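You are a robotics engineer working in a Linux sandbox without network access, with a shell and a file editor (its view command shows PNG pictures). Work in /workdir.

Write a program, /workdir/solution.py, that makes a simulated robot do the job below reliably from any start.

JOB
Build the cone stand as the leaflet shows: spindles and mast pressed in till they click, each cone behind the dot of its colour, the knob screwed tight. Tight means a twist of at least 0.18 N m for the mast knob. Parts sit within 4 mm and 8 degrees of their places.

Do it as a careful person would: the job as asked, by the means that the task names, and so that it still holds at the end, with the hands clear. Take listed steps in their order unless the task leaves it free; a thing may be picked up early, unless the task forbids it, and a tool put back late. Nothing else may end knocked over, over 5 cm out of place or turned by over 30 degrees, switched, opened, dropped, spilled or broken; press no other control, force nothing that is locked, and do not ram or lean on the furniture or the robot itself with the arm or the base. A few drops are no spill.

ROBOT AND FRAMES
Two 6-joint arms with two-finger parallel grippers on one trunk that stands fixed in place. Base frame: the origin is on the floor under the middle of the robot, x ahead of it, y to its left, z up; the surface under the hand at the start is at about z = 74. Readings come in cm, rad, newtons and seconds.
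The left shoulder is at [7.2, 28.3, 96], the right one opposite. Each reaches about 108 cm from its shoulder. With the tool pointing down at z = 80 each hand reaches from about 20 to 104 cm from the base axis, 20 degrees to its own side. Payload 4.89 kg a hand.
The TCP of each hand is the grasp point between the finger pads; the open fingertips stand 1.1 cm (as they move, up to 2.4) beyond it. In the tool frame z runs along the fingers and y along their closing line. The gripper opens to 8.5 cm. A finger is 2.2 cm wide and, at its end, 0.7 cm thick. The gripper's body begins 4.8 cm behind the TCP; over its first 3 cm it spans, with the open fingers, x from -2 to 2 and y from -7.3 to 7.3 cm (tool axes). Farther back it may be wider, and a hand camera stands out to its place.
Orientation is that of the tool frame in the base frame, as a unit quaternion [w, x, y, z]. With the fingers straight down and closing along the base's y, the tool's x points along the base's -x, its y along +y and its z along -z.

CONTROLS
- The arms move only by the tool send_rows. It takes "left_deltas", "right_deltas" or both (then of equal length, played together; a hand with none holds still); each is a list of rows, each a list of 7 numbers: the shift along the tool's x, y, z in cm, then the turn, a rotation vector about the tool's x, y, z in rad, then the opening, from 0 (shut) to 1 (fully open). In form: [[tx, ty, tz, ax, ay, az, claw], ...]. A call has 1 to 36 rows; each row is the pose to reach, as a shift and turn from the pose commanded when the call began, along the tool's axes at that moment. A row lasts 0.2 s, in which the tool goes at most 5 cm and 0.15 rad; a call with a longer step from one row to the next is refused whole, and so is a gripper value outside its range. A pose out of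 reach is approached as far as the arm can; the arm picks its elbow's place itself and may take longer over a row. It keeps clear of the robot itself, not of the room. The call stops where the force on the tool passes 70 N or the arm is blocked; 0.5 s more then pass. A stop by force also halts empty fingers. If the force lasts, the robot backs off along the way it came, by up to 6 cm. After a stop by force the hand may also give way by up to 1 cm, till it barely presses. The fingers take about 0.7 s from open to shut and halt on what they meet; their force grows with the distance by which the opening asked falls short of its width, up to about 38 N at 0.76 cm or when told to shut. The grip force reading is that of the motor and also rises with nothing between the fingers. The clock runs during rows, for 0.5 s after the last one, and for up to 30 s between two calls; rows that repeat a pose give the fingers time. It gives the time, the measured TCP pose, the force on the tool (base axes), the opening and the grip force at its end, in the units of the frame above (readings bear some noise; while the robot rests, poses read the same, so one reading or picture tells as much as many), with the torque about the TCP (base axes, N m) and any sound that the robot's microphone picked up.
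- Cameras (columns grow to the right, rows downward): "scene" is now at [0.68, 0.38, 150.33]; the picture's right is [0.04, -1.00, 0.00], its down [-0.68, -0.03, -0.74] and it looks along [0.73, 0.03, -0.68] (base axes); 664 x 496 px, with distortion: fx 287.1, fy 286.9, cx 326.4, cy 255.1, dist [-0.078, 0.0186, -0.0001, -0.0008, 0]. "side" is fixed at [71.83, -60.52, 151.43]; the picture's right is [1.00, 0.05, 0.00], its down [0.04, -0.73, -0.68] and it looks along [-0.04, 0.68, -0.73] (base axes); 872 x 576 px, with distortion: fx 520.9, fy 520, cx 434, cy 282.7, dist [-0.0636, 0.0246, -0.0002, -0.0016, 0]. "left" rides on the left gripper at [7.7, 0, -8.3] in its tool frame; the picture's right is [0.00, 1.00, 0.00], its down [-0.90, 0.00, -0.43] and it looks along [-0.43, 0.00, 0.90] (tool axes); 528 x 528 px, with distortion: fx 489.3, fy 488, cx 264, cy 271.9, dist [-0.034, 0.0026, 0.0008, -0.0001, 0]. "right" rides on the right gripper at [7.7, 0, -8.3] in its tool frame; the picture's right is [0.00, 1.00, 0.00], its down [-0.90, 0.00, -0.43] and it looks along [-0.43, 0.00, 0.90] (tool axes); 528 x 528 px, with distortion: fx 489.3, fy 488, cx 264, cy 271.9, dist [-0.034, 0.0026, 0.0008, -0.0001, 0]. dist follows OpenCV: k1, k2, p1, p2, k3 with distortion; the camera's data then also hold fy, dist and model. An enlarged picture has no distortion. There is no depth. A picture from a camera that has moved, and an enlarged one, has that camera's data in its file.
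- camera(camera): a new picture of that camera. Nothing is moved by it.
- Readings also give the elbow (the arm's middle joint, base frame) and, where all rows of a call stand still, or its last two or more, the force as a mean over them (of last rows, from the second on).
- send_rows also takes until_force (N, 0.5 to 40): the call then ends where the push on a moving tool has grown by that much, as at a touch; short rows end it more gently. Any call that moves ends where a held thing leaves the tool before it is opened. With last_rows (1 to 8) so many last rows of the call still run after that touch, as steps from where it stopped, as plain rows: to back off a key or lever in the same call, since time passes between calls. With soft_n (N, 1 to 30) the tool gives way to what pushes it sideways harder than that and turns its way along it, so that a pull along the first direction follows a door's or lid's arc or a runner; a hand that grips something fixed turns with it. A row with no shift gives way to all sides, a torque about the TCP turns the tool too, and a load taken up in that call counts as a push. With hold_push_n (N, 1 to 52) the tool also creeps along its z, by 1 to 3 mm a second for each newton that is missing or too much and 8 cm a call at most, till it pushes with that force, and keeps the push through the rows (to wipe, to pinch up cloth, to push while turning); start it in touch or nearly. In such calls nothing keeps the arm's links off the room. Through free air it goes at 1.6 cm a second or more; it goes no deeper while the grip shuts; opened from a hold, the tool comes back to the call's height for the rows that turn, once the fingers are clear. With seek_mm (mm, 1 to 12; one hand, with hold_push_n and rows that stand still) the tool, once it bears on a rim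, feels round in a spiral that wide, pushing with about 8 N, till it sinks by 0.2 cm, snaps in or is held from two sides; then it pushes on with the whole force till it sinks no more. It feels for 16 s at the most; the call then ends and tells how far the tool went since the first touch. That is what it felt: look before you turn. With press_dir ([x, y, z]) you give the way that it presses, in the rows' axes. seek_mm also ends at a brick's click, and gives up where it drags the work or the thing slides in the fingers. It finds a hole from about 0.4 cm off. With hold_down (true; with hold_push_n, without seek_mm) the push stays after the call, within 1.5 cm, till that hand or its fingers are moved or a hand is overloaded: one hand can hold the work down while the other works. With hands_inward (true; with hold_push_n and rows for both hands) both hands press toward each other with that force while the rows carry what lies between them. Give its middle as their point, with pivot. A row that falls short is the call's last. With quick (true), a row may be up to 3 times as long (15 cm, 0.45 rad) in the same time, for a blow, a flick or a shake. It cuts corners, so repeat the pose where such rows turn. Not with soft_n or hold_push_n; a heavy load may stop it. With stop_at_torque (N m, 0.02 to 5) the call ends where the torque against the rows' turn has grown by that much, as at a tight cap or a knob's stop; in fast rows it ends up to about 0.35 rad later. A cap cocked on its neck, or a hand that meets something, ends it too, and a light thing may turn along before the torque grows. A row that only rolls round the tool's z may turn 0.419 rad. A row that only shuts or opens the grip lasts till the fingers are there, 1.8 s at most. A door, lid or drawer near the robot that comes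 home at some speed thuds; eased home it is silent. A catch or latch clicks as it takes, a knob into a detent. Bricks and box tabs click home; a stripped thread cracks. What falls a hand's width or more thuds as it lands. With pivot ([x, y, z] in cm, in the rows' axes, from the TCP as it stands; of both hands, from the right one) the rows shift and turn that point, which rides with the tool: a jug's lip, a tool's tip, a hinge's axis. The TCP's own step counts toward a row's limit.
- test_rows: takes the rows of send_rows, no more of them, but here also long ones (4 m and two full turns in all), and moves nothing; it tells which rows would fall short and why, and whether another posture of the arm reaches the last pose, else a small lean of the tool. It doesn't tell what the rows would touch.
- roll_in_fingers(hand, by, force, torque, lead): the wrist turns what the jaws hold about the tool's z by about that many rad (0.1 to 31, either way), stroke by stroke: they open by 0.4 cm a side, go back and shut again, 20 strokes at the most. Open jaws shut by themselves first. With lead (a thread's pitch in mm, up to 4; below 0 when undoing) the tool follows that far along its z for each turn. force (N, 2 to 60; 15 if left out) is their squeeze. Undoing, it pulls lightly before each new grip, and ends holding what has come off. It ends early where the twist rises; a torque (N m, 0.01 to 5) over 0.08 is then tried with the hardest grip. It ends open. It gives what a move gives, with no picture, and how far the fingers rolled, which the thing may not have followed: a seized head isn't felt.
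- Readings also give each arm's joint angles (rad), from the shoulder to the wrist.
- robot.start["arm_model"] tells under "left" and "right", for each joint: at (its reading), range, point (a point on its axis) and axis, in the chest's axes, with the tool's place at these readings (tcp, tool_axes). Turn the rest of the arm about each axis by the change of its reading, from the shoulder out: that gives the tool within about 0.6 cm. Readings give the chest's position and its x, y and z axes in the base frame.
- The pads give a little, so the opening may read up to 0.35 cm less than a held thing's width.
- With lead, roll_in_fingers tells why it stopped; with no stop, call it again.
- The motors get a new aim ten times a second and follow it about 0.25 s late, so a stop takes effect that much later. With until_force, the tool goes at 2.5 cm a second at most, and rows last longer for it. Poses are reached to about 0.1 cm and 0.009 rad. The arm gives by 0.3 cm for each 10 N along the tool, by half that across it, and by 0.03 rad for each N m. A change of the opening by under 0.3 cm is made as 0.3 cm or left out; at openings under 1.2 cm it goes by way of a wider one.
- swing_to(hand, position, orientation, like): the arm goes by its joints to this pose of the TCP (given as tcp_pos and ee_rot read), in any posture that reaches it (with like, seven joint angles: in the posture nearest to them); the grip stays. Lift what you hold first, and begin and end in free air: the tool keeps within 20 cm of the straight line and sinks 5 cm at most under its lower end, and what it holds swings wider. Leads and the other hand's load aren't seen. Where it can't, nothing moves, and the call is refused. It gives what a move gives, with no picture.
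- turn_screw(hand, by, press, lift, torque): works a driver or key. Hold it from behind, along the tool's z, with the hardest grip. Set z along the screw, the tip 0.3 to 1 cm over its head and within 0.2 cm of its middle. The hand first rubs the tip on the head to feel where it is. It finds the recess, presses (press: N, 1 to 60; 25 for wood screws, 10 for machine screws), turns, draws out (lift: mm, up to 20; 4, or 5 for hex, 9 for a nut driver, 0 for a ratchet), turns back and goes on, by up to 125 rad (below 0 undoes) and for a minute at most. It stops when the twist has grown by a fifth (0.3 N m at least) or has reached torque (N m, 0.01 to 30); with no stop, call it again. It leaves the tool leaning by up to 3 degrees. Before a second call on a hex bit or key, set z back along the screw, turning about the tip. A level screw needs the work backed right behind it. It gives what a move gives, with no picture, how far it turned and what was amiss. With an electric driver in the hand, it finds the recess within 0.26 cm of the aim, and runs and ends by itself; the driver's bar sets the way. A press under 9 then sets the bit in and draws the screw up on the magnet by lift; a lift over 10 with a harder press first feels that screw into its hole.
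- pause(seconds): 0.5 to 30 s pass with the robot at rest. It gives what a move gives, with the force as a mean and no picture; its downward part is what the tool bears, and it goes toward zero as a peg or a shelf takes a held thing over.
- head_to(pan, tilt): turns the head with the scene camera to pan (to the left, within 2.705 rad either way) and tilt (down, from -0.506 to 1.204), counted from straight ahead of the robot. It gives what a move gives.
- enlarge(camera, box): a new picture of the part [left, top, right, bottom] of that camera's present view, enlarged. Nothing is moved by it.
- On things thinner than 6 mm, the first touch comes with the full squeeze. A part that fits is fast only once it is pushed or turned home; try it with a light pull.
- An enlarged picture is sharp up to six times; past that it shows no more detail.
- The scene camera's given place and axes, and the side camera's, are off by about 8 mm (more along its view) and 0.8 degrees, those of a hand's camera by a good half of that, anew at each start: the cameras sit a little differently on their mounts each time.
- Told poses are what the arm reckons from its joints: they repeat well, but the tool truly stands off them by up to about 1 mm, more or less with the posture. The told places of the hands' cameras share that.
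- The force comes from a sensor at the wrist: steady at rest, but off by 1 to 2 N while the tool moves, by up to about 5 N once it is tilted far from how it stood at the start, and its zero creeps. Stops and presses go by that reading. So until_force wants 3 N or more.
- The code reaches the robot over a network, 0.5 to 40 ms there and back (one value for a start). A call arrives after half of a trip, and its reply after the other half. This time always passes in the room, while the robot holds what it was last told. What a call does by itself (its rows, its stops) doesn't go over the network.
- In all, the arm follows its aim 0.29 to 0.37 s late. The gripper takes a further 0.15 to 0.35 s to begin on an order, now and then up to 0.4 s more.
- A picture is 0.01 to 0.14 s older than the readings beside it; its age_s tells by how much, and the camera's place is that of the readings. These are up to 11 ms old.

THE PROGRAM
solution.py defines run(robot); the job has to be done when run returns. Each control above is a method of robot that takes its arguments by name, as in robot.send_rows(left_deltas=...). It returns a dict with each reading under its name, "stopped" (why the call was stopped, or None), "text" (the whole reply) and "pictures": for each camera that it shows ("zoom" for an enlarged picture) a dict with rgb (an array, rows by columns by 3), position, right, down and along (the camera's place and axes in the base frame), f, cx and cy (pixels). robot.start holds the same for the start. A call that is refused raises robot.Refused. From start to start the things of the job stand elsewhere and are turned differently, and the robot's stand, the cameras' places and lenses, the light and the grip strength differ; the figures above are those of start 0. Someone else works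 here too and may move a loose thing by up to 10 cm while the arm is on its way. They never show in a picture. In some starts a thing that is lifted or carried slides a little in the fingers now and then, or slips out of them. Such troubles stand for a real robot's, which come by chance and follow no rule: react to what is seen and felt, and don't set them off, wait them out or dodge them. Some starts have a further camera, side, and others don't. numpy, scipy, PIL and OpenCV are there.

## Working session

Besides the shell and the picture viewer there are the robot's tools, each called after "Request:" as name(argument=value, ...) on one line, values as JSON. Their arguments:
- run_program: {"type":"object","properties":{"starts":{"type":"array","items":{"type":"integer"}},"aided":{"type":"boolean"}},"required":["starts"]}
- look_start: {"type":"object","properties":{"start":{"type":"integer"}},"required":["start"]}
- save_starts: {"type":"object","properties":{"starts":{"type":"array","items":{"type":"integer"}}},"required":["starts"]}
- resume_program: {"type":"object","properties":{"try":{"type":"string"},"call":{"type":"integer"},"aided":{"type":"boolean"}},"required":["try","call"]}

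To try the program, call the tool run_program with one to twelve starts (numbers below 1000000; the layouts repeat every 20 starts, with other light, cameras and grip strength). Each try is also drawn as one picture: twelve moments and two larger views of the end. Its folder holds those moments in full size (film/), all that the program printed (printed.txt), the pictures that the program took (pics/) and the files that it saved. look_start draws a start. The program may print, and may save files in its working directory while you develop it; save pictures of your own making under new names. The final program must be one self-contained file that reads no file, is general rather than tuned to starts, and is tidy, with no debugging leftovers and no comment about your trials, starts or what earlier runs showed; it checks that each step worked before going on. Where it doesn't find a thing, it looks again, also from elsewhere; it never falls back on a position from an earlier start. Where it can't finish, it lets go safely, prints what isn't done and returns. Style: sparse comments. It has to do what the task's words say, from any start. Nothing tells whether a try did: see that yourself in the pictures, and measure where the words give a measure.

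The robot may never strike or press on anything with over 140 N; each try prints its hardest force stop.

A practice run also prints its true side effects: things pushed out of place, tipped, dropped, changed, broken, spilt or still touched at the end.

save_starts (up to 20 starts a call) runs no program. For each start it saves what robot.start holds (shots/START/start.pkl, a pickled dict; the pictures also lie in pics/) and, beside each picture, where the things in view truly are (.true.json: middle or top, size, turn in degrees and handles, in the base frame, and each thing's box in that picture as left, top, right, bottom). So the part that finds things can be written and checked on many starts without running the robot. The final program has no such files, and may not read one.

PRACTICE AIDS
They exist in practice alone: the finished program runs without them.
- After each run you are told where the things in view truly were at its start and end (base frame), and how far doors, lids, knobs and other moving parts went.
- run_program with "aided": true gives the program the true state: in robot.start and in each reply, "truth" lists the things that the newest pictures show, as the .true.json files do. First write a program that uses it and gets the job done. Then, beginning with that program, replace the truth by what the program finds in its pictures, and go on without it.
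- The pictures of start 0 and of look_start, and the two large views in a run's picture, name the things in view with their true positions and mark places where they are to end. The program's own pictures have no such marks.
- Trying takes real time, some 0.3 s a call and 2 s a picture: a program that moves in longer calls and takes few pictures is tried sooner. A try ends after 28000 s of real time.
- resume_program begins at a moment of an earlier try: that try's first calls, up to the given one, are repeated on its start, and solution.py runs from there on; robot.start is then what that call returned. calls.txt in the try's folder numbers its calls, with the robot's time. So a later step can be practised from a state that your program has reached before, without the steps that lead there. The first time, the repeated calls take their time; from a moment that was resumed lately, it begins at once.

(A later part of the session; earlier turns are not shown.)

```bash
cd /workdir && cat src/g_builder.py
```

```text
# The job

SURVEY = (48, -30), (68, -30), (68, 30), (48, 30), (48, 0), (66, 0)
WIDE_SURVEY = (58, 48), (76, 16), (58, 14), (36, 20), (36, -20), (58, -14), (76, -16), (58, -52)
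HUNT = list(itertools.product((56, 82), (-50, -25, 0, 25, 50), [0]))
CALIBRATION = (0, 0, -0.35), (-1.2, 0, -0.1), (0, 0.35, 0), (1.2, 0, -0.1), (0, -0.35, 0)
TIGHT, KNOB_PUSH, THREAD_PITCH, THREAD_TURNS = 0.24, 5.5, 0.1, 6


class Builder:
    def __init__(self, robot):
        self.hands, self.scene = [Hand(robot, side) for side in ('left', 'right')], Scene()
        self.high = self.hands[0].home.p[2]

    # Looking round

    def park(self, but=None):
        for hand in self.hands:
            if hand is not but and norm(hand.pose.p - hand.home.p) > 1:
                hand.rise(self.high - 7)
                hand.go(hand.home)

    def overview(self, hand, x, y, yaw=0):
        self.park(but=hand)
        hand.rise(self.high - 7)
        hand.opening = hand.opening if hand.load else FULL_OPENING
        hand.go(Pose([x, y, self.high + 6 * bool(hand.load)], spin(yaw) @ DOWN))
        return hand.look()

    def look_from_two_sides(self, point, hand=None, steeply=False):
        hand = hand or max(self.hands, key=lambda h: h.spare_reach(Pose(point, DOWN)) + 10 * (h.pose.p[0] > 45))
        back, aside, yaw = (-1, 0, 1.1) if steeply else (8, 9, 0.6)
        return [self.overview(hand, point[0] - back, point[1] + aside * side, -yaw * side) for side in (1, -1)]

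    def calibrate(self, hand):
        """Finds how the camera sits on the hand from several views of the base, and gives those views."""
        self.park(but=hand)
        start, views = self.scene.base, []
        middle = start.place(BASE_MARKS.mean(0))
        heading = spin(hand.joints(Pose(middle, DOWN))[3])
        for yaw, aside, ahead in CALIBRATION:
            axes = heading @ turn([aside, ahead, 0]) @ spin(yaw) @ DOWN @ MOUNT.R
            pose = Pose(middle, axes) @ Pose(-35 * UP) @ MOUNT.inverse()
            hand.go(pose.at_height(max(pose.p[2], start.p[2] + 24.5)))
            views.append(hand.look())

        def unpack(x):
            return MOUNT @ Pose(x[:3], turn(x[3:6])), Pose(start.p + x[6:9], spin(x[9]) @ start.R)

        def errors(x):
            mount, base = unpack(x)
            misses = [view.project(base.place(BASE_MARKS), view.tool @ mount) - pixels for view, pixels in marks]
            return np.r_[np.ravel(misses), x[:3] / 3, x[3:6] / 0.03]

        base = start
        for shifts in square_grid(1, 1), [0], [0]:
            marks = []
            for view in views:
                best = max((fit(BASE, base.shifted(shift), [view], [1, 1, 1, 0.01, 0.01, 0.02],
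                                widths=WIDE, seen=0.6) for shift in shifts), key=lambda s: s.match)
                if best.match > 0.48:
                    marks.append((view, view.project(best.pose.place(BASE_MARKS))))
            if len(marks) < 4:
                return []
            result = least_squares(errors, np.zeros(10), loss='soft_l1', f_scale=0.5)
            hand.mount, base = unpack(result.x)
        self.scene.set_base(base)
        return views if np.std(result.fun) < 0.5 else []

    def survey(self):
        """Maps the table, calibrates both cameras, finds the parts, and gives the close views of the base."""
        for hand in self.hands:
            hand.rise(self.high)
        views = [self.overview(self.hands[y < 0], x, y) for x, y in SURVEY]
        fresh, close_views, waiting = views[::-1], [], list(self.hands)
        for spot in WIDE_SURVEY:
            if self.scene.find_base(fresh, TABLE_MIDDLE, 60):
                while waiting and (new := self.calibrate(waiting[0])):
                    close_views, waiting = close_views + new, waiting[1:]
            if not waiting:
                self.scene.take_stock(views, close_views)
                return close_views
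            fresh = [self.overview(self.hands[y < 0], x, y) for x, y in (SURVEY[-1], spot)]
            views += fresh
        raise GiveUp('the base was not found')

    def hunt(self, part):
        """Looks for a part, first where it was last seen, then over the whole table; the second time from higher up."""
        scene, kind, again = self.scene, part.kind, part.hunts > 0
        part.hunts += 1
        lacking, near = len(scene.missing(kind)), TABLE_MIDDLE if part.last_seen is None else part.last_seen
        for spot in [near, *sorted(np.array(HUNT, float), key=lambda spot: norm(spot - near))]:
            views = self.look_from_two_sides(spot, steeply=again)
            scene.table.add(views)
            scene.find(kind, views, spot, 22, [0.6], [0, *kind.rests])
            if len(scene.missing(kind)) == lacking and (again or spot is near):
                floors = [0.6, CONE_TOP, PLATE + SHOULDER] if kind in (MAST, GUIDE, KNOB) else [0.6, 4]
                scene.find(kind, views, spot, 16, floors, [0, *kind.rests, 0.4, 0.8, 1.2])
            if spot is near:
                scene.review(views, near)
            if len(scene.missing(kind)) < lacking:
                return

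    def refind_base(self, hand=None):
        for steeply in False, True:
            views = self.look_from_two_sides(self.scene.base.p, hand, steeply)
            for view in views:
                if self.scene.find_base([view], self.scene.base.p, 16, view.hand.carried(view.tool)):
                    return
        raise GiveUp('the base was not found')

    # Moving parts

    def travel(self, hand, goal):
        """Goes to goal over the top of all that is in the way."""
        self.park(but=hand)
        relief, jaws, start = self.scene.relief(), fingers(hand.opening, hand.opening), hand.pose

        def body(tool):
            return np.vstack([hand.body(tool, jaws), *(pose.place(shape.skin) for shape, pose in hand.carried(tool))])

        z = self.scene.table.z + 11.5 + max(pose.p[2] - body(pose)[:, 2].min() for pose in (start, goal))
        while True:
            up, over = (hand.within_reach(pose.at_height(max(z, pose.p[2]))) for pose in (start, goal))
            if z > self.high + 8 or all(relief.clearance(body(pose), 1.5) > 1.2 for pose in [up, *hand.path(up, over)]):
                break
            z += 1.5
        hand.rise(up.p[2])
        hand.go(over)
        if over.p[2] > goal.p[2] + 1:
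            hand.go(goal)

    def ways_to_take(self, part):
        relief = self.scene.relief_round(part)
        return (part.upright and ways_to_take(self.hands, part, part.kind.grips(upright=True), relief)
                or ways_to_take(self.hands, part, part.kind.grips(upright=False), relief))

    def take(self, part, hand, grip, turned):
        scene, kind = self.scene, part.kind
        part.pose = part.pose @ turned

        def above(height):
            tool = part.pose @ grip.pose
            tips = tool.place(fingers(grip.width, grip.opening).skin)[:, 2].min()
            return hand.within_reach(tool.raised(height - tips))

        hand.opening = grip.opening
        part.tried_grips.append(part.pose @ grip.pose)
        self.travel(hand, above(max(part.span[1] + 5, scene.table.z + 11.5)))
        views = [hand.look()]
        scene.examine(part, views)
        hand.settle(hand.within_reach((part.pose @ grip.pose).at_height(hand.pose.p[2])), within=0.3)
        hand.lower(above(part.span[1] + 0.8).p[2], force=7, gently=0)
        scene.examine(part, [*views, hand.look()])

        tool = part.pose @ grip.pose
        cost, lift = rate(hand, kind, part.pose, grip, tool, scene.relief_round(part), 0.15)
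        if cost == np.inf:
            raise Trouble(f'there is no room to grip the {kind.name}')
        hand.settle(tool.at_height(hand.pose.p[2]))
        if hand.lower(tool.p[2] + lift) > 0.3:
            raise Trouble(f'the fingers met something beside the {kind.name}')
        if kind.squeeze:
            hand.squeeze(kind.squeeze)
        else:
            hand.set_opening(0.)
        if not grip.fits(hand.width):
            raise Trouble(f'the {kind.name} is not between the fingers')

        # The flat fingers centre the part and square it to their faces.
        seen = hand.pose.inverse() @ part.pose
        R = pitch(rotvec(seen.R @ grip.pose.R)[1]) @ grip.pose.R.T
        hand.load, hand.grip, hand.hold = part, grip, Pose(seen.place(grip.point) * [1, 0, 1] - R @ grip.point, R)
        part.lose(part.middle)

    def check_hold(self, hand, view):
        """Makes sure that the part is still held, and follows it where it has slid in the fingers.

        One view tells little along its own direction, so the plainest kind of slide that fits is taken."""
        kind, held, axes = hand.load.kind, view.tool @ hand.hold, view.tool.R
        pivot = view.tool.place((fingertip(hand.width) - hand.grip.depth) * UP)

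        def best_fit(shifts, leeway, frame):
            return max((fit(kind.held, held.shifted(shift), [view], leeway, frame=frame, pivot=pivot + shift,
                            widths=(8, 4, 2, 0.8) if len(shifts) > 1 else (4, 2, 1, 0.8)) for shift in shifts),
                       key=lambda sighting: sighting.match)

        level = np.c_[np.cross(axes[:, 1], -UP), axes[:, 1], -UP]
        best = best_fit([0 * UP], [0.04, 0.08, 0.06, 0.008, 0.004, 0.005], axes)
        sunk = best_fit(np.outer((-0.5, 0, 0.4, 0.8, 1.2), -UP), [0.04, 0.08, 0.3, 0.008, 0.05, 0.005], level)
        anyhow = best_fit([axes @ shift for shift in itertools.product((-0.5, 0, 0.5), [0], (-0.4, 0, 0.5, 1))],
                          [0.3, 0.08, 0.3, 0.008, 0.12, 0.01], axes)
        for sighting, gain in (sunk, 0.08), (anyhow, 0.12):
            best = sighting if sighting.match > best.match + gain else best
        if hand.width < 0.3 or (kind is PAD and tint(kind.shape, best.pose, view) < 0.5):
            hand.load.lose(held.p)
            hand.load = None
            raise Trouble(f'the {kind.name} is no longer held')
        if best.match > 0.25:
            hand.hold = view.tool.inverse() @ best.pose

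    def carry(self, hand, goals, hover, screwing=False):
        """Brings the held part above the best of the goals and gives that goal's number."""
        kind, relief = hand.load.kind, self.scene.relief(self.scene.seated_on(goals[0]))
        cost, best = best_release(hand, kind, hand.grip, hand.hold, goals, relief, screwing)
        if cost == np.inf:
            raise Trouble(f'the {kind.name} cannot be put in as it is held')
        self.travel(hand, (goals[best] @ hand.hold.inverse()).raised(hover))
        return best

    def let_go(self, hand):
        part = hand.load
        part.pose, hand.load = hand.pose @ hand.hold, None
        hand.set_opening(hand.grip.opening)
        hand.rise(max(hand.pose.p[2] + 3, part.span[1] + 5.5))

    def set_down(self, hand, goals):
        goal = goals[self.carry(hand, goals, 4)]
        self.check_hold(hand, hand.look())
        tool = goal @ hand.hold.inverse()
        hand.go(tool.raised(3))
        hand.lower(tool.p[2] - 0.3, force=4, gently=1.2)
        self.let_go(hand)

    def move_aside(self, part, ways):
        """Puts the part on the bare mat, standing if that can be done. Tells whether there was a way."""
        relief = self.scene.relief([part])
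        for goals in self.scene.resting_places(part.kind) if ways else ():
            if way := best_way(ways, part.kind, goals, relief):
                self.take(part, *way)
                self.set_down(way[0], goals)
                return True
        return False

    def make_room(self, part):
        """Has a part that the fingers cannot get at looked for anew; if it is still there, moves a neighbour."""
        scene = self.scene
        for other in sorted(scene.loose(), key=lambda other: norm((other.middle - part.middle) * FLAT)):
            near = other is not part and norm((other.middle - part.middle) * FLAT) < 9 + part.shape.radius
            if near and scene.doubts(part.middle) and self.move_aside(other, self.ways_to_take(other)):
                return
        scene.doubt(part)

    def recover(self):
        """Gets both hands empty and clear after a step has gone wrong."""
        for hand in self.hands:
            with contextlib.suppress(Trouble):
                if hand.load:
                    self.check_hold(hand, hand.look())
                    kind, relief = hand.load.kind, self.scene.relief()
                    for goals in self.scene.resting_places(kind):
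                        if best_release(hand, kind, hand.grip, hand.hold, goals, relief)[0] < np.inf:
                            self.set_down(hand, goals)
                            break
            with contextlib.suppress(Trouble):
                if hand.load:
                    part, hand.load = hand.load, None
                    part.lose((hand.pose @ hand.hold).p)
                    if hand.width > 0.3:
                        hand.lower(self.scene.table.z + 3, force=4)
                hand.set_opening(max(hand.opening, min(hand.width + 1.5, FULL_OPENING)))
                hand.rise(min(hand.pose.p[2] + 10, self.high))

    # Putting together

    def insert(self, hand, goal, attempt):
        """Lowers the held part onto its seat, feeling for the way in where it catches. Tells whether it went in."""
        kind, tool = hand.load.kind, goal @ hand.hold.inverse()
        z = tool.p[2]
        lift = rate(hand, kind, goal, hand.grip, tool, self.scene.relief(self.scene.seated_on(goal)), 0.4)[1]
        hand.sounds.clear()
        hand.settle(tool.raised(kind.entry + 0.8), hand.hold.p)
        if kind is KNOB:
            return self.start_thread(hand, z, attempt)
        if hand.lower(z + kind.entry - 0.6, gently=2) < 0.3:
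            hand.lower(z + lift - 0.2)
        for reach in (5, 9) if kind is not PAD else ():
            if hand.pose.p[2] - z > (0.7 if kind.clicks else 0.4) and hand.width > 0.3 and not hand.clicked:
                hand.press(8, rows=2, seek_mm=reach)
                hand.lower(z - 0.2)
        entered = hand.pose.p[2] - z < kind.entry - (0.5 if kind.clicks else 1.2) and hand.width > 0.3
        if not (kind.clicks and entered):
            return entered or hand.clicked
        for force in (15, 21) if kind is MAST or attempt else (16,):
            if not hand.clicked:
                hand.press(force)
        return hand.clicked or kind is MAST or attempt > 1 or hand.is_fast()

    def push_home(self, part):
        """Presses on a part's top, round the spindle or mast that it is on. Gives the hand that did it."""
        kind = part.kind
        ways = ways_to_take(self.hands, part, kind.pushes(), self.scene.relief_round(part))
        if not ways:
            raise Trouble(f'the {kind.name} cannot be pushed home')
        _, hand, push, turned = ways[0]
        tool = part.pose @ turned @ push.pose
        hand.opening = push.opening
        self.travel(hand, hand.within_reach(tool.raised(kind.entry + 1.5)))
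        hand.settle(tool.raised(kind.entry + 1.5))
        hand.lower(tool.p[2] - 0.1, force=8, gently=1.5)
        if kind.clicks or kind is KNOB:
            hand.press(32)
        hand.rise(hand.pose.p[2] + kind.entry + 2)
        hand.set_opening(kind.width + 2.5)
        return hand

    def sits(self, hand, part, seat):
        part.pose, view = self.scene.base @ seat, hand.look()
        goal = self.scene.track_base(view) @ seat
        sighting = fit(part.shape, goal, [view], slack(part.kind, goal, 0.1, 0.25), self.scene.bodies(but=[part]))
        off = sighting.pose.place(part.shape.middle) - goal.place(part.shape.middle)
        return sighting.match > 0.3 and norm(off * FLAT) < 0.35 and abs(off[2]) < 0.35

    def finish(self, part, seat, hand=None):
        """Sees that the part sits in its place. It is pushed home unless the given hand finds it there."""
        part.pose = self.scene.base @ seat
        if not (hand and self.sits(hand, part, seat)) and not self.sits(self.push_home(part), part, seat):
            part.lose(part.middle)
            raise Trouble(f'the {part.kind.name} does not sit in its place')
        part.seat = seat
        self.scene.set_base(self.scene.base)

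    def start_thread(self, hand, z, attempt):
        """Sets the knob on the stud and gives it a first turn. Tells whether the thread has taken it."""
        hand.lower(z + 0.3, force=4, gently=2)
        if attempt:
            hand.press(KNOB_PUSH, rows=2, seek_mm=3)
        hand.press(KNOB_PUSH - 1, rows=3)
        axis = hand.hold.place(hand.grip.point) * FLAT
        angles = np.arange(0.14, max(hand.roll(hand.pose) + ROLL_LIMIT, 0.2), 0.14)[:36]
        hand.send([np.r_[axis - spin(a) @ axis, 0, 0, a] for a in angles], hold_push_n=KNOB_PUSH - 1)
        return hand.width > 0.3 and (attempt > 2 or hand.is_fast())

    def regrip(self, hand, point):
        """Lets go of the knob, winds the wrist back and grips again with the TCP at point."""
        hand.set_opening(KNOB.width + 1.2)
        hand.send([(0, 0, -0.3, 0, 0, 0)])
        hand.roll_by(hand.roll(hand.pose) - ROLL_LIMIT)
        hand.settle(Pose(point, turn(swing(hand.pose.axis, -UP)) @ hand.pose.R))
        hand.set_opening(0.)
        if not hand.grip.fits(hand.width):
            raise Trouble('the knob is not on the mast')

    def tighten(self, hand):
        """Turns in small steps till the knob is tight, the wrist ends or the fingers slide. Gives turn and twist."""
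        zero = hand.read('torque')[2]
        hand.press(KNOB_PUSH, rows=3, hold_down=True)
        zero, height = (zero + hand.read('torque')[2]) / 2, hand.pose.p[2]
        turned, twist, twists = 0, 0, [0] * 4
        while twist < TIGHT and hand.roll(hand.pose) > 0.3 - ROLL_LIMIT and hand.pose.p[2] > height - 0.3:
            angle = np.clip(1.2 * (TIGHT - twists[-1]), 0.04, 0.3)
            hand.send([(0, 0, 0, 0, 0, angle)] * 3, hold_push_n=KNOB_PUSH, hold_down=True)
            twists.append(hand.read('torque')[2] - zero)
            turned, twist = turned + angle, max(np.mean(twists[-2:]), np.mean(twists[-4:]) + 0.025)
        return turned, twist

    def screw(self, hand, goal, to_go):
        """Runs the knob down stroke by stroke, by an angle of about to_go, and tightens it.

        The hand presses throughout, since the twist alone would spring the mast from its catch."""
        part, hand.load, twist = hand.load, None, 0
        centre = (hand.pose @ hand.hold).p * FLAT + (goal @ hand.grip.pose).raised(0.15).p * UP
        part.lose(goal.p)
        while twist < TIGHT:
            if to_go < -45:
                raise Trouble('the knob does not tighten')
            self.regrip(hand, centre + max(to_go, 0) / (2 * np.pi) * THREAD_PITCH * UP)
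            turned = min(hand.roll(hand.pose) + ROLL_LIMIT, to_go - 4)
            if turned > 1.5:
                hand.roll_by(turned, hold_push_n=KNOB_PUSH)
            else:
                turned, twist = self.tighten(hand)
            to_go -= max(turned, 2 * (twist < TIGHT))
        hand.set_opening(hand.grip.opening)
        hand.rise(hand.pose.p[2] + 6)

    def bring_in(self, hand, seats):
        """Carries the held part to the handiest of these like seats and inserts it. Gives that seat and its pose."""
        scene, kind = self.scene, hand.load.kind
        for attempt in range(5):
            seat = seats[self.carry(hand, [scene.base @ seat for seat in seats], kind.entry + 2, kind is KNOB)]
            view = hand.look()
            self.check_hold(hand, view)
            try:
                goal = scene.track_base(view, hand.carried(view.tool)) @ seat
            except BaseMoved:
                self.refind_base(hand)
                continue
            if self.insert(hand, goal, attempt):
                return seat, goal
        raise Trouble(f'the {kind.name} does not go in')

    def put_in(self, part, seat, ways):
        """Takes the part and fits it. Tells whether there was a way to."""
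        scene, kind, screwing = self.scene, part.kind, part.kind is KNOB
        seats = [seat @ turned for turned in kind.alike]
        off = (scene.base @ seat).local(part.pose.p)
        in_place = part.upright and norm(off * FLAT) < 0.5 and not kind.clicks
        if in_place and not screwing:
            self.finish(part, seat)
            return True
        goals = [scene.base @ turned for turned in seats]
        way = best_way(ways, kind, goals, scene.relief([part, *scene.seated_on(goals[0])]), screwing)
        if way is None:
            return False
        hand, goal = way[0], scene.base @ seat
        self.take(part, *way)
        if not in_place:
            seat, goal = self.bring_in(hand, seats)
        if screwing:
            self.screw(hand, goal, 0 if in_place else 2 * np.pi * THREAD_TURNS - 5)
            sound = 'pop' not in hand.sounds[-1:]
        else:
            sound = hand.clicked or not kind.clicks
            self.let_go(hand)
        self.finish(part, seat, hand if sound else None)
        return True

    def advance(self, places):
        """Does one thing toward filling these places: finds a part, fits one, or makes one easier to take."""
        scene = self.scene
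        for part in scene.parts:
            if part.pose is None and part.hunts == 0:
                return self.hunt(part)
        blocked = []
        for kind, seat in places:
            for part in sorted(scene.loose(kind), key=lambda part: norm(part.middle - scene.base.place(seat.p))):
                if part not in blocked:
                    ways = self.ways_to_take(part)
                    direct = ways if part.upright or kind.clicks else []
                    if self.put_in(part, seat, direct) or self.move_aside(part, ways):
                        return
                    blocked.append(part)
        if blocked:
            return self.make_room(blocked[0])
        part = min((part for kind, _ in places for part in scene.missing(kind)), key=lambda part: part.hunts)
        if part.hunts > 1:
            raise GiveUp(f'the {part.kind.name} was not found')
        self.hunt(part)

    def fill(self, places):
        for _ in range(16 + 4 * len(places)):
            places = [(kind, seat) for kind, seat in places
                      if all(part.kind is not kind for part in self.scene.seated_on(self.scene.base @ seat))]
            if not places:
                return
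            try:
                self.advance(places)
            except GiveUp:
                raise
            except Trouble as trouble:
                self.recover()
                if isinstance(trouble, BaseMoved):
                    self.refind_base()
        raise GiveUp(f'the {places[0][0].name} would not go into its place')

    def dot_colours(self, views):
        dots = self.scene.base.place(BASE_MARKS[3:6])
        votes = {colour: sum(sample(view.mask(colour), view.project(dots)) for view in views) for colour in CONE_COLOURS}
        return max(itertools.permutations(CONE_COLOURS), key=lambda order: sum(votes[c][k] for k, c in enumerate(order)))

    def build(self):
        cones = [CONES[colour] for colour in self.dot_colours(self.survey())]
        for part in self.scene.parts:
            if part.pose is None:
                self.hunt(part)
        self.scene.note_supports()
        for kinds, z in ([SPINDLE] * 3, 0.4), ([PAD] * 3, PLATE), ([HOLDER] * 3, PLATE + 0.6), (cones, PLATE + 0.6):
            self.fill([(kind, Pose((*hole, z))) for kind, hole in zip(kinds, HOLES)])
        for kind, z in (MAST, 0), (GUIDE, SHOULDER), (KNOB, SHOULDER + GUIDE.length):
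            self.fill([(kind, Pose((*SOCKET, PLATE + z), spin(-np.pi / 2)))])


def run(robot):
    builder = Builder(robot)
    try:
        builder.build()
    except Trouble as trouble:
        left = ', '.join(part.kind.name for part in builder.scene.parts if part.seat is None)
        print(f'Not finished: {trouble}. Not in place: {left}.')
        builder.recover()
    with contextlib.suppress(Trouble):
        builder.park()
```

```bash
cd /workdir && cat t_hunt.py dev.py x_drop.py t_stock.py t_plan.py; nproc
```

```text
from dev import *
TN={'cone holder':HOLDER,'square mast':MAST,'mast knob':KNOB,'spindle':SPINDLE,'felt pad':PAD,'thread guide':GUIDE}
def scene_at(run,calls,kind,cache={}):
    """scene from the truth of the given views; parts of this kind that are not upright or are near `lost` have no pose"""
    if run not in cache: cache[run]=runviews('runs/'+run)
    b,V,T0=cache[run]; sc=Scene(); sc.table=b.scene.table; sc.set_base(b.scene.base); sc.early=b.views+b.close
    views=[V[n] for n in calls]; things=[]
    for v in views[::-1]:
        for t in v.truth:
            if not any(u['name']==t['name'] and norm(np.array(u['centre'])-t['centre'])<.5 for u in things): things.append(t)
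    true=[]; cones=list(CONES.values())
    for t in things:
        if t['name']=='cone stand base': continue
        k=TN.get(t['name']) or next(c for c in sorted(cones,key=lambda c:-max(tint(c.shape,Pose(np.array(t['centre'])-4.2*UP),v) for v in views)))
        p=np.r_[t['centre'][:2],t['foot_top_z'][0]]; R=spin(np.radians(t['yaw']))
        if k is GUIDE: p=p+R@[0,2.45,0]; R=R@spin(-np.pi/2)
        off=sc.base.local(p); seated=t['tilt']<5 and min(norm(off[:2]-h) for h in HOLES+[SOCKET])<.5
        if k is kind and not seated and (t['tilt']>3 or KIT[k]==1 or not any(norm(np.array(u[3]['centre'])-t['centre'])<.5 for u in T0)): true.append(t); continue
        if t['tilt']>5 and not(k is PAD and t['tilt']>175): continue
        if sc.missing(k):
            part=sc.missing(k)[0]; part.pose=Pose(p,R)
            if seated: part.seat=sc.base.inverse()@part.pose
    for part in sc.missing(kind)[max(1,len(true)):]: part.pose=Pose([0,0,0])
    return sc,views,true
CASES=[('020_start10',(515,517),MAST),('020_start6',(436,438),MAST),('020_start6',(445,447),MAST),('020_start6',(569,571),GUIDE),('020_start6',(569,571),SPINDLE),('020_start10',(515,517),SPINDLE),('020_start10',(84,86),SPINDLE),('020_start6',(96,98),SPINDLE),
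 ('020_start10',(875,877),GUIDE),('020_start10',(1004,1006),KNOB),('020_start10',(1004,1006),GUIDE),('020_start10',(84,86),PAD),('020_start6',(96,98),PAD)]
if __name__=='__main__':
    import dev; ims=[]
    for k in list(map(int,sys.argv[1:])) or range(len(CASES)):
        run,calls,kind=CASES[k]; sc,views,true=scene_at(run,calls,kind); t=time.time(); out=[]
        if not true: print(k,'no truth'); continue
        c=np.array(true[0]['centre']); parts=sc.missing(kind)
        def DBG(kind,view,rough,fine,ok):
            m=fine.pose.place(kind.shape.middle); d=min(norm(m-u['centre']) for u in true)
            old=fit(kind.shape,fine.pose,sc.early,[.1,.1,.1,.001,.001,.001],[(BASE,sc.base)],widths=(1.5,.8),seen=.5) if ok and fine.worst>.2 else Sighting(None)
            out.append((fine.worst,'%s r%.2f/%.2f f%.2f/%.2f n%d old%.2f d%.1f ax%.2f'%('T' if d<1.2 else 'F',rough.match,rough.worst,fine.match,fine.worst,len(fine.matches),old.match,d,fine.pose.axis[2]),ok))
        dev.DBG=DBG
        sc.find(kind,views,c+[3,2,0],22,[.6],[0,*kind.rests])
        print(k,run,kind.name,'tilt',[u['tilt'] for u in true],[p.pose and round(float(min(norm(p.middle-u['centre']) for u in true)),2) for p in parts],'%.0fs'%(time.time()-t))
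        out.sort(reverse=True); print('     ',*[o[1]+'!'*(not o[2]) for o in out if o[1][0]=='T'][:1],'|',*[o[1] for o in out if o[1][0]=='F' and o[2]][:2],sep='  ',flush=True)
        ims+=[label(draw(v,[(p.shape,p.pose) for p in parts if p.pose],c,11,300),str(k)) for v in views]
    sheet(ims,4,'/workdir/v/%s.png'%os.environ.get('OUT','a'))
import pickle,json,numpy as np,cv2,glob,time,sys
np.set_printoptions(precision=3,suppress=True,linewidth=200)
for f in sorted(glob.glob('/workdir/src/*.py')): exec(compile(open(f).read(),f,'exec'))
STARTS=[0,1,2,3,4,5,8,9,11,13,16,18]
class FakeHand:
    def __init__(s,side): s.side=side; s.mount=MOUNT
    def set(s,last):
        s.pose=Pose(last[s.side+'_tcp_pos'],Rotation.from_quat(np.roll(last[s.side+'_ee_rot'],-1)).as_matrix()); s.width=last[s.side+'_gripper_width']; return s
def load(path,mounts=None):
    start,rec=pickle.load(open(path,'rb')); H={k:FakeHand(k) for k in ('left','right')}; V=[]
    for e in rec:
        side,last,r=e[:3]; v=View(H[side].set(last),r['pictures'][side]); v.tag=e[3] if len(e)>3 else 'cal'; v.truth=r.get('truth'); v.raw=r['pictures'][side]['rgb']; V.append(v)
    for h in H.values():
        c=[v for v in V if v.hand is h][0].tones; h.mat_tone=np.median(c[(c[...,0]<-.1)&(c[...,1]<.1)],0)
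    if mounts:
        for k in H: H[k].mount=Pose(*mounts[k])
    return start,H,V
def load13(s): return load(f'/workdir/runs/013_start{s}/rec.pkl',pickle.load(open(f'/workdir/cal/{s}.pkl','rb')))
NAMES={'cone stand base':'base','spindle':'spindle','felt pad':'pad','cone holder':'holder','embroidery cone':'cone','square mast':'mast','thread guide':'guide','mast knob':'knob'}
def truths(T):
    out=[]; cones=iter(CONE_COLOURS)
    for t in T:
        k=NAMES[t['name']]; p=np.r_[t['centre'][:2],t['foot_top_z'][0]]; R=spin(np.radians(t['yaw']))
        sh=BASE if k=="base" else ({"spindle":SPINDLE,"pad":PAD,"holder":HOLDER,"mast":MAST,"guide":GUIDE,"knob":KNOB}.get(k) or CONES[next(cones)]).shape
        if k=='guide': p=p+R@[0,2.45,0]; R=R@spin(-np.pi/2)
        out.append((k,sh,Pose(p,R),t))
    return out
def draw(view,items,around=None,half=None,size=400,others=()):
    if around is None: c=np.array([263.5,263.5]); h=264
    else: c=view.project(np.array(around)); h=half*489/norm(view.camera.p-around)
    k=size/(2*h); M=np.array([[k,0,size/2-k*c[0]],[0,k,size/2-k*c[1]]])
    im=cv2.warpAffine(view.raw,M,(size,size),flags=cv2.INTER_CUBIC)
    for sh,po in items:
        pts,n,_=view.outline(sh,po,others)
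        for u in view.project(pts): cv2.circle(im,tuple(np.round((M@np.r_[u,1])*16).astype(int)),14,(255,0,255),-1,cv2.LINE_AA,4)
    return im
def label(im,t): cv2.putText(im,t,(3,14),0,.45,(0,0,0),3); cv2.putText(im,t,(3,14),0,.45,(255,255,0),1); return im
def sheet(ims,cols,path='/workdir/v/a.png'):
    while len(ims)%cols: ims.append(ims[0]*0)
    cv2.imwrite(path,np.vstack([np.hstack(ims[i:i+cols]) for i in range(0,len(ims),cols)])[...,::-1])
import os,copy
class Pic(dict):
    def __missing__(s,k):
        if k=='rgb': return cv2.imread(s['file'])[...,::-1].copy()
        raise KeyError(k)
def record(run):
    start,rec=pickle.load(open(run+'/rec.pkl','rb'))[:2]
    files=sorted(f for f in glob.glob(run+'/pics/*.png') if not os.path.basename(f).startswith('000')); files.sort(key=lambda f:int(os.path.basename(f).split('_')[0])); k=0
    for e in rec:
        if e[0]=='camera':
            for c,p in list(e[2]['pictures'].items()): e[2]['pictures'][c]=Pic(p,file=files[k])
            k+=1
    return start,rec
class Replay:
    class Refused(Exception): pass
    def __init__(s,run): s.start,s.rec=record(run); s.i=0
    def __getattr__(s,name):
        def call(**k):
            e=s.rec[s.i]; s.i+=1; assert e[0]==name,(s.i,e[0],name); return e[2]
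        return call
def runviews(run):
    """views of a run by call number, the builder after calibration (parts not found), truth at the start"""
    start,rec=record(run); r=Replay(run); b=Builder(r); b.scene.take_stock=lambda *a,**k:None; cache=run+'/cal.pkl'
    H={h.side:h for h in b.hands}; V={}
    if os.path.exists(cache): m=pickle.load(open(cache,'rb'))
    else:
        b.survey()
        m={k:(h.mount.p,h.mount.R,h.mat_tone) for k,h in H.items()}; m['base']=b.scene.base.p,b.scene.base.R; m['n']=r.i; pickle.dump(m,open(cache,'wb'))
    b=Builder(r); H={h.side:h for h in b.hands}
    for k,h in H.items(): h.mount=Pose(*m[k][:2]); h.mat_tone=m[k][2]
    b.scene.set_base(Pose(*m['base']))
    class Lazy(dict):
        def __getitem__(s,i):
            v=dict.__getitem__(s,i)
            if not isinstance(v,View):
                h,reply,p=v; old=h.reply; h.reply=reply; v=View(h,p); v.raw=p['rgb']; v.truth=rec[i-1][2].get('truth'); h.reply=old; s[i]=v
            return v
    V=Lazy()
    for i,e in enumerate(rec):
        if e[0]=='camera':
            c=e[1]['camera']; V[i+1]=(H[c],H[c].reply,e[2]['pictures'][c])
        else:
            side='left' if 'left_deltas' in e[1] or e[1].get('hand')=='left' else 'right'; H[side].reply=e[2]
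    sv=[V[i] for i in V if i<=m['n']]; b.views,b.close=sv[:-10],sv[-10:]; b.scene.table=Table(sv,b.scene.base)
    lay=int(run.split('start')[1].strip('/'))%20
    T={}
    for f in glob.glob(f'/workdir/shots/{lay}/pics/*.true.json'):
        j=json.load(open(f)); j=j['things'] if isinstance(j,dict) else j
        if len(j)>len(T): T=j
    return b,V,truths(T)

# ---- forced drops (development only)
DROP_KINDS, DROPPED = globals().get('DROP_KINDS', ['spindle', 'felt pad', 'cone holder', 'cone', 'mast', 'thread guide', 'knob']), []
RNG = [None, {}]
_go = Hand.go
def go(h, goal):
    if h.load:
        name = 'cone' if h.load.kind.name.endswith(' cone') else h.load.kind.name
        if RNG[0] is None: RNG[0] = np.random.default_rng(int(1000 * h.mat_tone[2]) + globals().get('SEED', 0))
        rng, plan = RNG
        if name not in plan: plan[name] = [h.load, rng.integers(3) if h.load.kind in (SPINDLE, PAD, HOLDER) or name == 'cone' else 0, rng.random() < .25]
        p = plan[name]
        if p[0] is not h.load: p[0], p[1] = h.load, p[1] - 1
        far = norm((goal.p - h.pose.p) * FLAT) > 3
        if name in DROP_KINDS and name not in DROPPED and p[1] <= 0 and (far or p[2]):
            DROPPED.append(name); poses = h.path(h.pose, goal); k = int(rng.uniform(.3 if p[2] else 0, 1) * len(poses)) + 1
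            o = h.opening; back = h.pose.inverse(); steps = [back @ q for q in poses[:k + 1] + poses[:k + 1][-1:] * 2]
            rows = [[*s.p, *rotvec(s.R), (o if i < k - 3 else min(h.width + 1.5, 8.5)) / 8.5] for i, s in enumerate(steps)]
            h.reply = h.robot.send_rows(**{h.side + '_deltas': [list(map(float, r)) for r in rows]})
            h.opening = min(h.grip.width + 1.5, 8.5); h.send(np.zeros((2, 6))); h.set_opening(o)
            log('DROP', name, pp(h.pose @ h.hold)); raise Trouble('forced drop')
    return _go(h, goal)
Hand.go = go
_fill = B.fill
def fill(s, places):
    try: _fill(s, places)
    except GiveUp as e: log('==== GAVE UP', e); print('GAVE UP', e); s.recover()
B.fill = fill
from dev import *
for run in sys.argv[1:]:
    b,V,T=runviews(run); t=time.time()
    b.scene.take_stock(b.views,b.close); sc=b.scene
    print(run,' | '.join('%s %s'%(kind.name[:6],' '.join('-' if p.pose is None else '%.1f'%min(norm((p.middle-tt['centre'])[:2]) for _,sh,po,tt in T if sh is kind.shape) for p in sc.parts if p.kind is kind)) for kind in KIT),len(sc.stands),'%.0fs'%(time.time()-t))
from dev import *
class Rb: pass
def scene13(s, find=False):
    start,H,V=load13(s); T=truths(start['truth']); Rb.start=start; b=Builder(Rb); sc=b.scene; sc.set_base(T[0][2])
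    views=[v for v in V if v.tag=='survey']; close=[v for v in V if v.tag=='cal']
    def fake(kind,*a):
        for p,po in zip([p for p in sc.parts if p.kind is kind],[(po,tt) for _,sh,po,tt in T if sh is kind.shape]):
            po,tt=po; p.pose=po if tt['tilt']<20 else Pose(np.r_[tt['centre'][:2],74])@kind.resting(kind.rests[0])
    if not find: sc.find=fake
    sc.take_stock(views,close); sc.note_supports()
    if find: print(s,' | '.join('%s %s'%(kind.name[:6],' '.join('-' if p.pose is None else '%.1f'%min(norm((p.middle-tt['centre'])[:2]) for _,sh,po,tt in T if sh is kind.shape) for p in sc.parts if p.kind is kind)) for kind in KIT),len(sc.stands))
    for kind in KIT:
        if sc.missing(kind): fake(kind)
    return b,sc,T
STEPS=[]
for kinds,z in ([SPINDLE]*3,.4),([PAD]*3,PLATE),([HOLDER]*3,2.2),(list(CONES.values()),2.2): STEPS+=[(k,Pose((*h,z))) for k,h in zip(kinds,HOLES)]
STEPS+=[(k,Pose((*SOCKET,PLATE+z),spin(-np.pi/2))) for k,z in ((MAST,0),(GUIDE,15),(KNOB,17.2))]
def plan(b,part,seat):
    sc=b.scene; kind=part.kind; ways=b.ways_to_take(part); goals=[sc.base@seat@a for a in kind.alike]
    way=best_way(ways if part.upright or kind.clicks else [],kind,goals,sc.relief([part,*sc.seated_on(goals[0])]),kind is KNOB)
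    if way: return 'direct',way
    relief=sc.relief([part])
    for goals in sc.resting_places(kind) if ways else ():
        if way:=best_way(ways,kind,goals,relief): return ('stand' if goals[0].axis[2]>.9 else 'lay'),way
    return ('noway' if ways else 'blocked'),None
if __name__=='__main__':
  for s in map(int,sys.argv[1:]):
    t=time.time(); b,sc,T=scene13(s,True); out=['%.0fs'%(time.time()-t)]; t=time.time()
    for kind,seat in STEPS:
        part=min(sc.loose(kind),key=lambda p:norm(p.middle-sc.base.place(seat.p))); tag,pl=plan(b,part,seat)
        if pl:
            h,g,tu=pl; tool=part.pose@tu@g.pose; cst,lift=rate(h,kind,part.pose,g,tool,sc.relief_round(part))
            out.append('%s%s%s y%.0f t%.2f%s c%.1f%s'%(kind.name[:2],'' if tag=='direct' else '*'+tag,h.side[0].upper(),np.degrees(np.arctan2(-tool.R[0,1],tool.R[1,1])),angle_between(g.pose.axis,-UP),'N'*int(g.opening-g.width<1.5),cst,' l%.1f'%lift if lift else ''))
        else: out.append(kind.name+' '+tag)
        part.seat=seat; sc.set_base(sc.base)
        if not ways_to_take(b.hands,part,kind.pushes(),sc.relief_round(part)): out.append('NOPUSH')
    print('   ',' | '.join(out),'%.0fs'%(time.time()-t),flush=True)
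2
```

```bash
cd /workdir && cat lg ed.py && ./lg 020_start10 'examine|!!|plan' 200 | head -30; ./lg 018_start16 'examine' 200 | cut -c1-190 | head -40
```

```text
#!/bin/bash
# lg run [pattern]
grep -v '  mv\|  cam' /workdir/runs/$1/log.txt | grep -E "${2:-.}" | sed -E 's/ +/ /g; s/-0\. /0 /g; s/ \([0-9.]+s\)//' | cut -c1-${3:-190}
class F:
    def __init__(s,name):
        import glob; s.p=glob.glob('/workdir/src/%s*'%name)[0] if len(name)==1 else '/workdir/'+name; s.s=open(s.p).read()
    def __enter__(s): return s
    def __exit__(s,t,*a):
        if t is None: open(s.p,'w').write(s.s)
    def rep(s,a,b,n=1):
        assert s.s.count(a)==n,(s.s.count(a),a); s.s=s.s.replace(a,b)
    def span(s,a,b,new):
        assert s.s.count(a)==1,(s.s.count(a),a); i=s.s.index(a); j=s.s.index(b,i+1) if b else len(s.s); s.s=s.s[:i]+new+s.s[j:]
 38 64.3 plan spindle left z6.7 tilt0.00 w1.2/2.9 [63.98 35.28 82.58] ax[0 0 -1.] yaw180
 42 96.4 !! examine Trouble the spindle is not where it was
 49 105.5 plan spindle left z6.7 tilt0.00 w1.2/2.9 [63.96 35.31 82.69] ax[0 0 -1.] yaw-135
 51 111.1 examine spindle [64.06 35.26 74.47] ax[0. 0. 1.] yaw45 m[0.43 0.44] w[0.33 0.33] tint0.77 ERR[ 0.05 -0.05 -0.03] tilt0 yaw-90.0
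 53 113.7 examine spindle [64.08 35.3 74.38] ax[ 0. 0 1.] yaw45 m[0.52 0.54] w[0.44 0.47] tint0.75 ERR[ 0.08 -0.01 -0.12] tilt0 yaw-90.0
 68 138.2 plan spindle left z6.7 tilt0.00 w1.2/2.9 [55.52 35.29 82.56] ax[0 0. -1.] yaw-165
 70 141.3 examine spindle [55.53 35.24 74.51] ax[ 0. 0 1.] yaw15 m[0.66 0.68] w[0.53 0.59] tint0.45 ERR[ 0.02 -0.07 0.01] tilt0 yaw-90.0
 72 143.9 examine spindle [55.57 35.25 74.41] ax[ 0. 0 1.] yaw15 m[0.68 0.68] w[0.52 0.62] tint0.45 ERR[ 0.06 -0.06 -0.09] tilt0 yaw-90.0
 79 156.3 !! advance Trouble forced drop
 80 156.3 !! check_hold Trouble the spindle is no longer held
 86 164.2 plan spindle right z6.7 tilt0.15 w1.2/2.9 [54.93 -4.18 83.1 ] ax[ 0.2 0.14 -0.97] yaw-145
 89 180.2 !! examine Trouble the spindle is not where it was
108 238.3 plan spindle right z4.1 tilt1.57 w8.2/8.5 [66.18 -8.45 76.75] ax[-0.25 0.08 -0.97] yaw162
110 245.6 examine spindle [68.02 -4.61 75.81] ax[-0.32 -0.95 0 ] yaw161 m[0.37 0.57] w[0.27 0.29] tint1.00 ERR[ 1.61 -16.3 -2.68] tilt0 yaw-154.0
113 251.1 !! examine Trouble the spindle is not where it was
119 259.5 plan spindle left z6.7 tilt0.00 w1.2/2.9 [64.84 7.65 83.42] ax[ 0. 0. -1.] yaw165
122 283.5 examine spindle [64.84 7.79 75.02] ax[0 0. 1.] yaw-15 m[0.61 0.61] w[0.49 0.55] tint0.82 ERR[-0.26 -0.01 0.62] tilt0 yaw-154.0
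124 286.3 !! examine Trouble the spindle is not where it was
131 295.5 plan spindle right z6.7 tilt0.79 w1.2/2.9 [ 63.31 -10.8 82.08] ax[-0.38 0.12 -0.92] yaw163
134 330.7 examine spindle [57.49 -9.12 78.34] ax[ 0.89 -0.29 0.36] yaw-18 m[0.37 0.46] w[0.3 0.4] tint1.00 ERR[ -3.97 -18.09 1.33] tilt0 yaw-154.0
137 334.6 !! examine Trouble the spindle is not where it was
144 344.1 plan spindle right z6.7 tilt0.00 w1.2/2.9 [64.89 7.41 82.99] ax[ 0. 0. -1.] yaw-150
146 361.6 examine spindle [65. 7.6 74.78] ax[0 0 1.] yaw30 m[0.72 0.73] w[0.55 0.56] tint1.00 ERR[-0.1 -0.21 0.38] tilt0 yaw-154.0
148 364.2 examine spindle [65.09 7.64 74.57] ax[ 0. 0 1.] yaw30 m[0.69 0.7 ] w[0.56 0.59] tint1.00 ERR[-0.01 -0.16 0.17] tilt0 yaw-154.0
163 387.9 plan spindle left z6.7 tilt0.00 w1.2/2.9 [72.5 35.29 82.59] ax[0 0. -1.] yaw-180
167 397.6 !! examine Trouble the spindle is not where it was
175 408.1 plan spindle left z6.7 tilt0.00 w1.2/2.9 [72.48 35.29 82.65] ax[0 0 -1.] yaw-135
177 413.6 examine spindle [72.59 35.31 74.36] ax[ 0. 0 1.] yaw45 m[0.45 0.4 ] w[0.33 0.31] tint0.69 ERR[ 0.09 0.01 -0.14] tilt0 yaw-90.0
179 416.2 examine spindle [72.61 35.29 74.36] ax[ 0. 0 1.] yaw45 m[0.48 0.44] w[0.35 0.37] tint0.75 ERR[ 0.11 -0.02 -0.14] tilt0 yaw-90.0
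194 441.5 plan felt pad left z0.3 tilt0.00 w5.4/7.1 [58.73 19.21 78.72] ax[ 0.5 0.13 -0.85] yaw-165
 42 94.5 examine spindle [64.81 33.76 74.59] ax[0. 0. 1.] yaw-0 m[0.63 0.64] w[0.6 0.61] tint1.00 ERR[0 0.06 0.09] tilt0 yaw-96.0
 44 97.2 examine spindle [64.84 33.77 74.47] ax[0. 0. 1.] yaw-0 m[0.54 0.56] w[0.51 0.52] tint1.00 ERR[ 0.04 0.08 -0.03] tilt0 yaw-96.0
 61 125.9 examine spindle [73.21 32.94 74.65] ax[0. 0. 1.] yaw-0 m[0.54 0.54] w[0.48 0.48] tint1.00 ERR[0. 0.04 0.15] tilt0 yaw-96.0
 63 128.6 examine spindle [73.26 32.93 74.53] ax[0. 0. 1.] yaw-0 m[0.54 0.55] w[0.48 0.48] tint1.00 ERR[0.05 0.03 0.03] tilt0 yaw-96.0
 81 159.9 examine spindle [56.17 34.64 74.89] ax[0. 0. 1.] yaw0 m[0.65 0.66] w[0.59 0.62] tint1.00 ERR[-0.13 0.04 0.39] tilt0 yaw-96.0
 83 162.8 examine spindle [56.3 34.63 74.62] ax[0. 0. 1.] yaw0 m[0.63 0.62] w[0.6 0.59] tint1.00 ERR[-0.01 0.03 0.12] tilt0 yaw-96.0
101 194.1 examine felt pad [63.43 20.07 76.57] ax[0. 0. 1.] yaw-45 m[0.63 0.62] w[0.54 0.53] tint1.00 ERR[0.03 0.07 0.07] tilt0 yaw-96.0
103 198.2 examine felt pad [63.43 20.08 76.6 ] ax[0. 0. 1.] yaw-45 m[0.58 0.58] w[0.51 0.51] tint1.00 ERR[0.03 0.08 0.1 ] tilt0 yaw-96.0
117 217.6 examine felt pad [63.4 20.14 76.58] ax[ 0. 0 1.] yaw30 m[0.65 0.64] w[0.62 0.61] tint1.00 ERR[0 0.04 0.08] tilt0 yaw-95.0
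119 221.6 examine felt pad [63.39 20.15 76.59] ax[ 0. 0 1.] yaw30 m[0.61 0.61] w[0.55 0.55] tint1.00 ERR[-0.01 0.05 0.09] tilt0 yaw-95.0
134 246.7 examine felt pad [71.82 19.21 76.56] ax[0. 0. 1.] yaw-15 m[0.63 0.63] w[0.56 0.55] tint1.00 ERR[-0.08 0.11 0.06] tilt0 yaw-96.0
136 250.7 examine felt pad [71.82 19.22 76.6 ] ax[0. 0. 1.] yaw-15 m[0.58 0.57] w[0.52 0.51] tint1.00 ERR[-0.08 0.12 0.1 ] tilt0 yaw-96.0
152 277.1 examine felt pad [54.93 20.89 76.55] ax[0. 0. 1.] yaw-15 m[0.61 0.61] w[0.56 0.57] tint1.00 ERR[0.03 0.09 0.05] tilt0 yaw-96.0
154 281.1 examine felt pad [54.92 20.92 76.57] ax[0. 0. 1.] yaw-15 m[0.54 0.54] w[0.5 0.5] tint1.00 ERR[0.02 0.12 0.07] tilt0 yaw-96.0
172 310.2 examine cone holder [64.18 28.01 75.78] ax[0. 0. 1.] yaw0 m[0.76 0.77] w[0.74 0.75] tint0.87 ERR[-0.02 0.11 0.13] tilt0 yaw-96.0
174 313.6 examine cone holder [64.18 28.03 75.77] ax[0. 0. 1.] yaw-0 m[0.75 0.76] w[0.7 0.7] tint0.88 ERR[-0.02 0.13 0.12] tilt0 yaw-96.0
188 339.3 examine cone holder [79.8 29.97 75.68] ax[ 0.91 -0.41 -0.1 ] yaw156 m[0.57 0.59] w[0.56 0.57] tint1.00 ERR[-0.09 0.14 0.24] tilt95 yaw-116.0
191 344.7 examine cone holder [79.84 29.94 75.53] ax[ 0.91 -0.41 -0.1 ] yaw156 m[0.47 0.51] w[0.42 0.44] tint1.00 ERR[-0.05 0.11 0.08] tilt95 yaw-116.0
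204 369.5 examine cone holder [42.74 -0.28 75.57] ax[ 0.87 -0.49 -0.06] yaw153 m[0.64 0.76] w[0.6 0.67] tint1.00 ERR[0.1 0.06 0.18] tilt95 yaw-121.0
207 374.8 examine cone holder [42.73 -0.3 75.53] ax[ 0.87 -0.48 -0.06] yaw153 m[0.69 0.69] w[0.59 0.58] tint1.00 ERR[0.09 0.05 0.14] tilt95 yaw-121.0
220 400.4 examine cone holder [47.94 6.97 74.25] ax[0 0 1.] yaw-30 m[0.59 0.62] w[0.53 0.56] tint0.96 ERR[-0.07 0.07 0.3 ] tilt0 yaw-128.0
222 404.3 examine cone holder [47.98 6.96 74.12] ax[0 0 1.] yaw-30 m[0.6 0.62] w[0.54 0.55] tint0.95 ERR[-0.02 0.06 0.17] tilt0 yaw-128.0
237 433.0 examine cone holder [60.57 39.16 75.53] ax[ 0.4 0.91 -0.1 ] yaw-114 m[0.47 0.56] w[0.42 0.51] tint1.00 ERR[-0.01 0.07 0.08] tilt95 yaw154.0
240 438.4 examine cone holder [60.57 39.18 75.55] ax[ 0.4 0.91 -0.1 ] yaw-114 m[0.44 0.45] w[0.39 0.39] tint1.00 ERR[-0.01 0.09 0.1 ] tilt95 yaw154.0
254 465.8 examine cone holder [44.09 -1.01 74.25] ax[0 0. 1.] yaw-30 m[0.62 0.61] w[0.56 0.56] tint0.94 ERR[-0.02 0.1 0.3 ] tilt0 yaw83.0
256 469.8 examine cone holder [44.14 -1.03 74.05] ax[0 0. 1.] yaw-30 m[0.57 0.57] w[0.51 0.51] tint0.98 ERR[0.03 0.08 0.1 ] tilt0 yaw83.0
272 502.9 examine red cone [ 60.96 -18.88 74.97] ax[ 0. 0 1.] yaw15 m[0.64 0.64] w[0.62 0.63] tint0.72 ERR[-0.14 0.01 0.22] tilt0 yaw-91.0
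274 505.6 examine red cone [ 60.96 -18.87 74.94] ax[ 0. 0 1.] yaw15 m[0.59 0.6 ] w[0.57 0.58] tint0.72 ERR[-0.14 0.03 0.19] tilt0 yaw-91.0
288 532.1 examine yellow cone [ 69.71 -18.97 75.06] ax[ 0. 0 1.] yaw-30 m[0.61 0.61] w[0.59 0.6 ] tint0.72 ERR[-0.19 0.12 0.31] tilt0 yaw-91.0
290 534.7 examine yellow cone [ 69.72 -18.97 75.01] ax[ 0. 0 1.] yaw-30 m[0.55 0.61] w[0.53 0.58] tint0.72 ERR[-0.17 0.12 0.26] tilt0 yaw-91.0
305 562.8 examine blue cone [ 52.19 -18.73 74.93] ax[0 0 1.] yaw15 m[0.68 0.68] w[0.64 0.65] tint0.67 ERR[-0.11 -0.03 0.18] tilt0 yaw-91.0
307 565.5 examine blue cone [ 52.19 -18.73 74.93] ax[0 0 1.] yaw15 m[0.66 0.66] w[0.62 0.63] tint0.67 ERR[-0.11 -0.03 0.18] tilt0 yaw-91.0
321 591.9 examine mast [ 70.91 -26.33 74.82] ax[0 0 1.] yaw-1 m[0.61 0.62] w[0.6 0.6] tint1.00 ERR[0.01 0.07 0.07] tilt0 yaw-91.0
323 594.5 examine mast [ 70.89 -26.33 74.86] ax[0 0. 1.] yaw-1 m[0.6 0.6] w[0.58 0.58] tint1.00 ERR[-0.01 0.07 0.11] tilt0 yaw-91.0
341 628.3 examine thread guide [ 60.78 -32.09 74.69] ax[0. 0. 1.] yaw-91 m[0.5 0.52] w[0.49 0.51] tint1.00 ERR[-0.05 0.08 -0.1 ] tilt0 yaw-1.0
343 632.5 examine thread guide [ 60.8 -32.09 74.76] ax[0. 0. 1.] yaw-91 m[0.5 0.52] w[0.45 0.5 ] tint1.00 ERR[-0.03 0.08 -0.04] tilt0 yaw-1.0
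357 657.4 examine knob [ 51.86 -28.02 74.79] ax[0 0. 1.] yaw-0 m[0.53 0.48] w[0.49 0.44] tint1.00 ERR[-0.04 -0.02 -0.01] tilt0 yaw-91.0
359 661.7 examine knob [ 51.83 -28.03 74.9 ] ax[0. 0. 1.] yaw-0 m[0.49 0.46] w[0.44 0.42] tint1.00 ERR[-0.07 -0.03 0.1 ] tilt0 yaw-91.0
```

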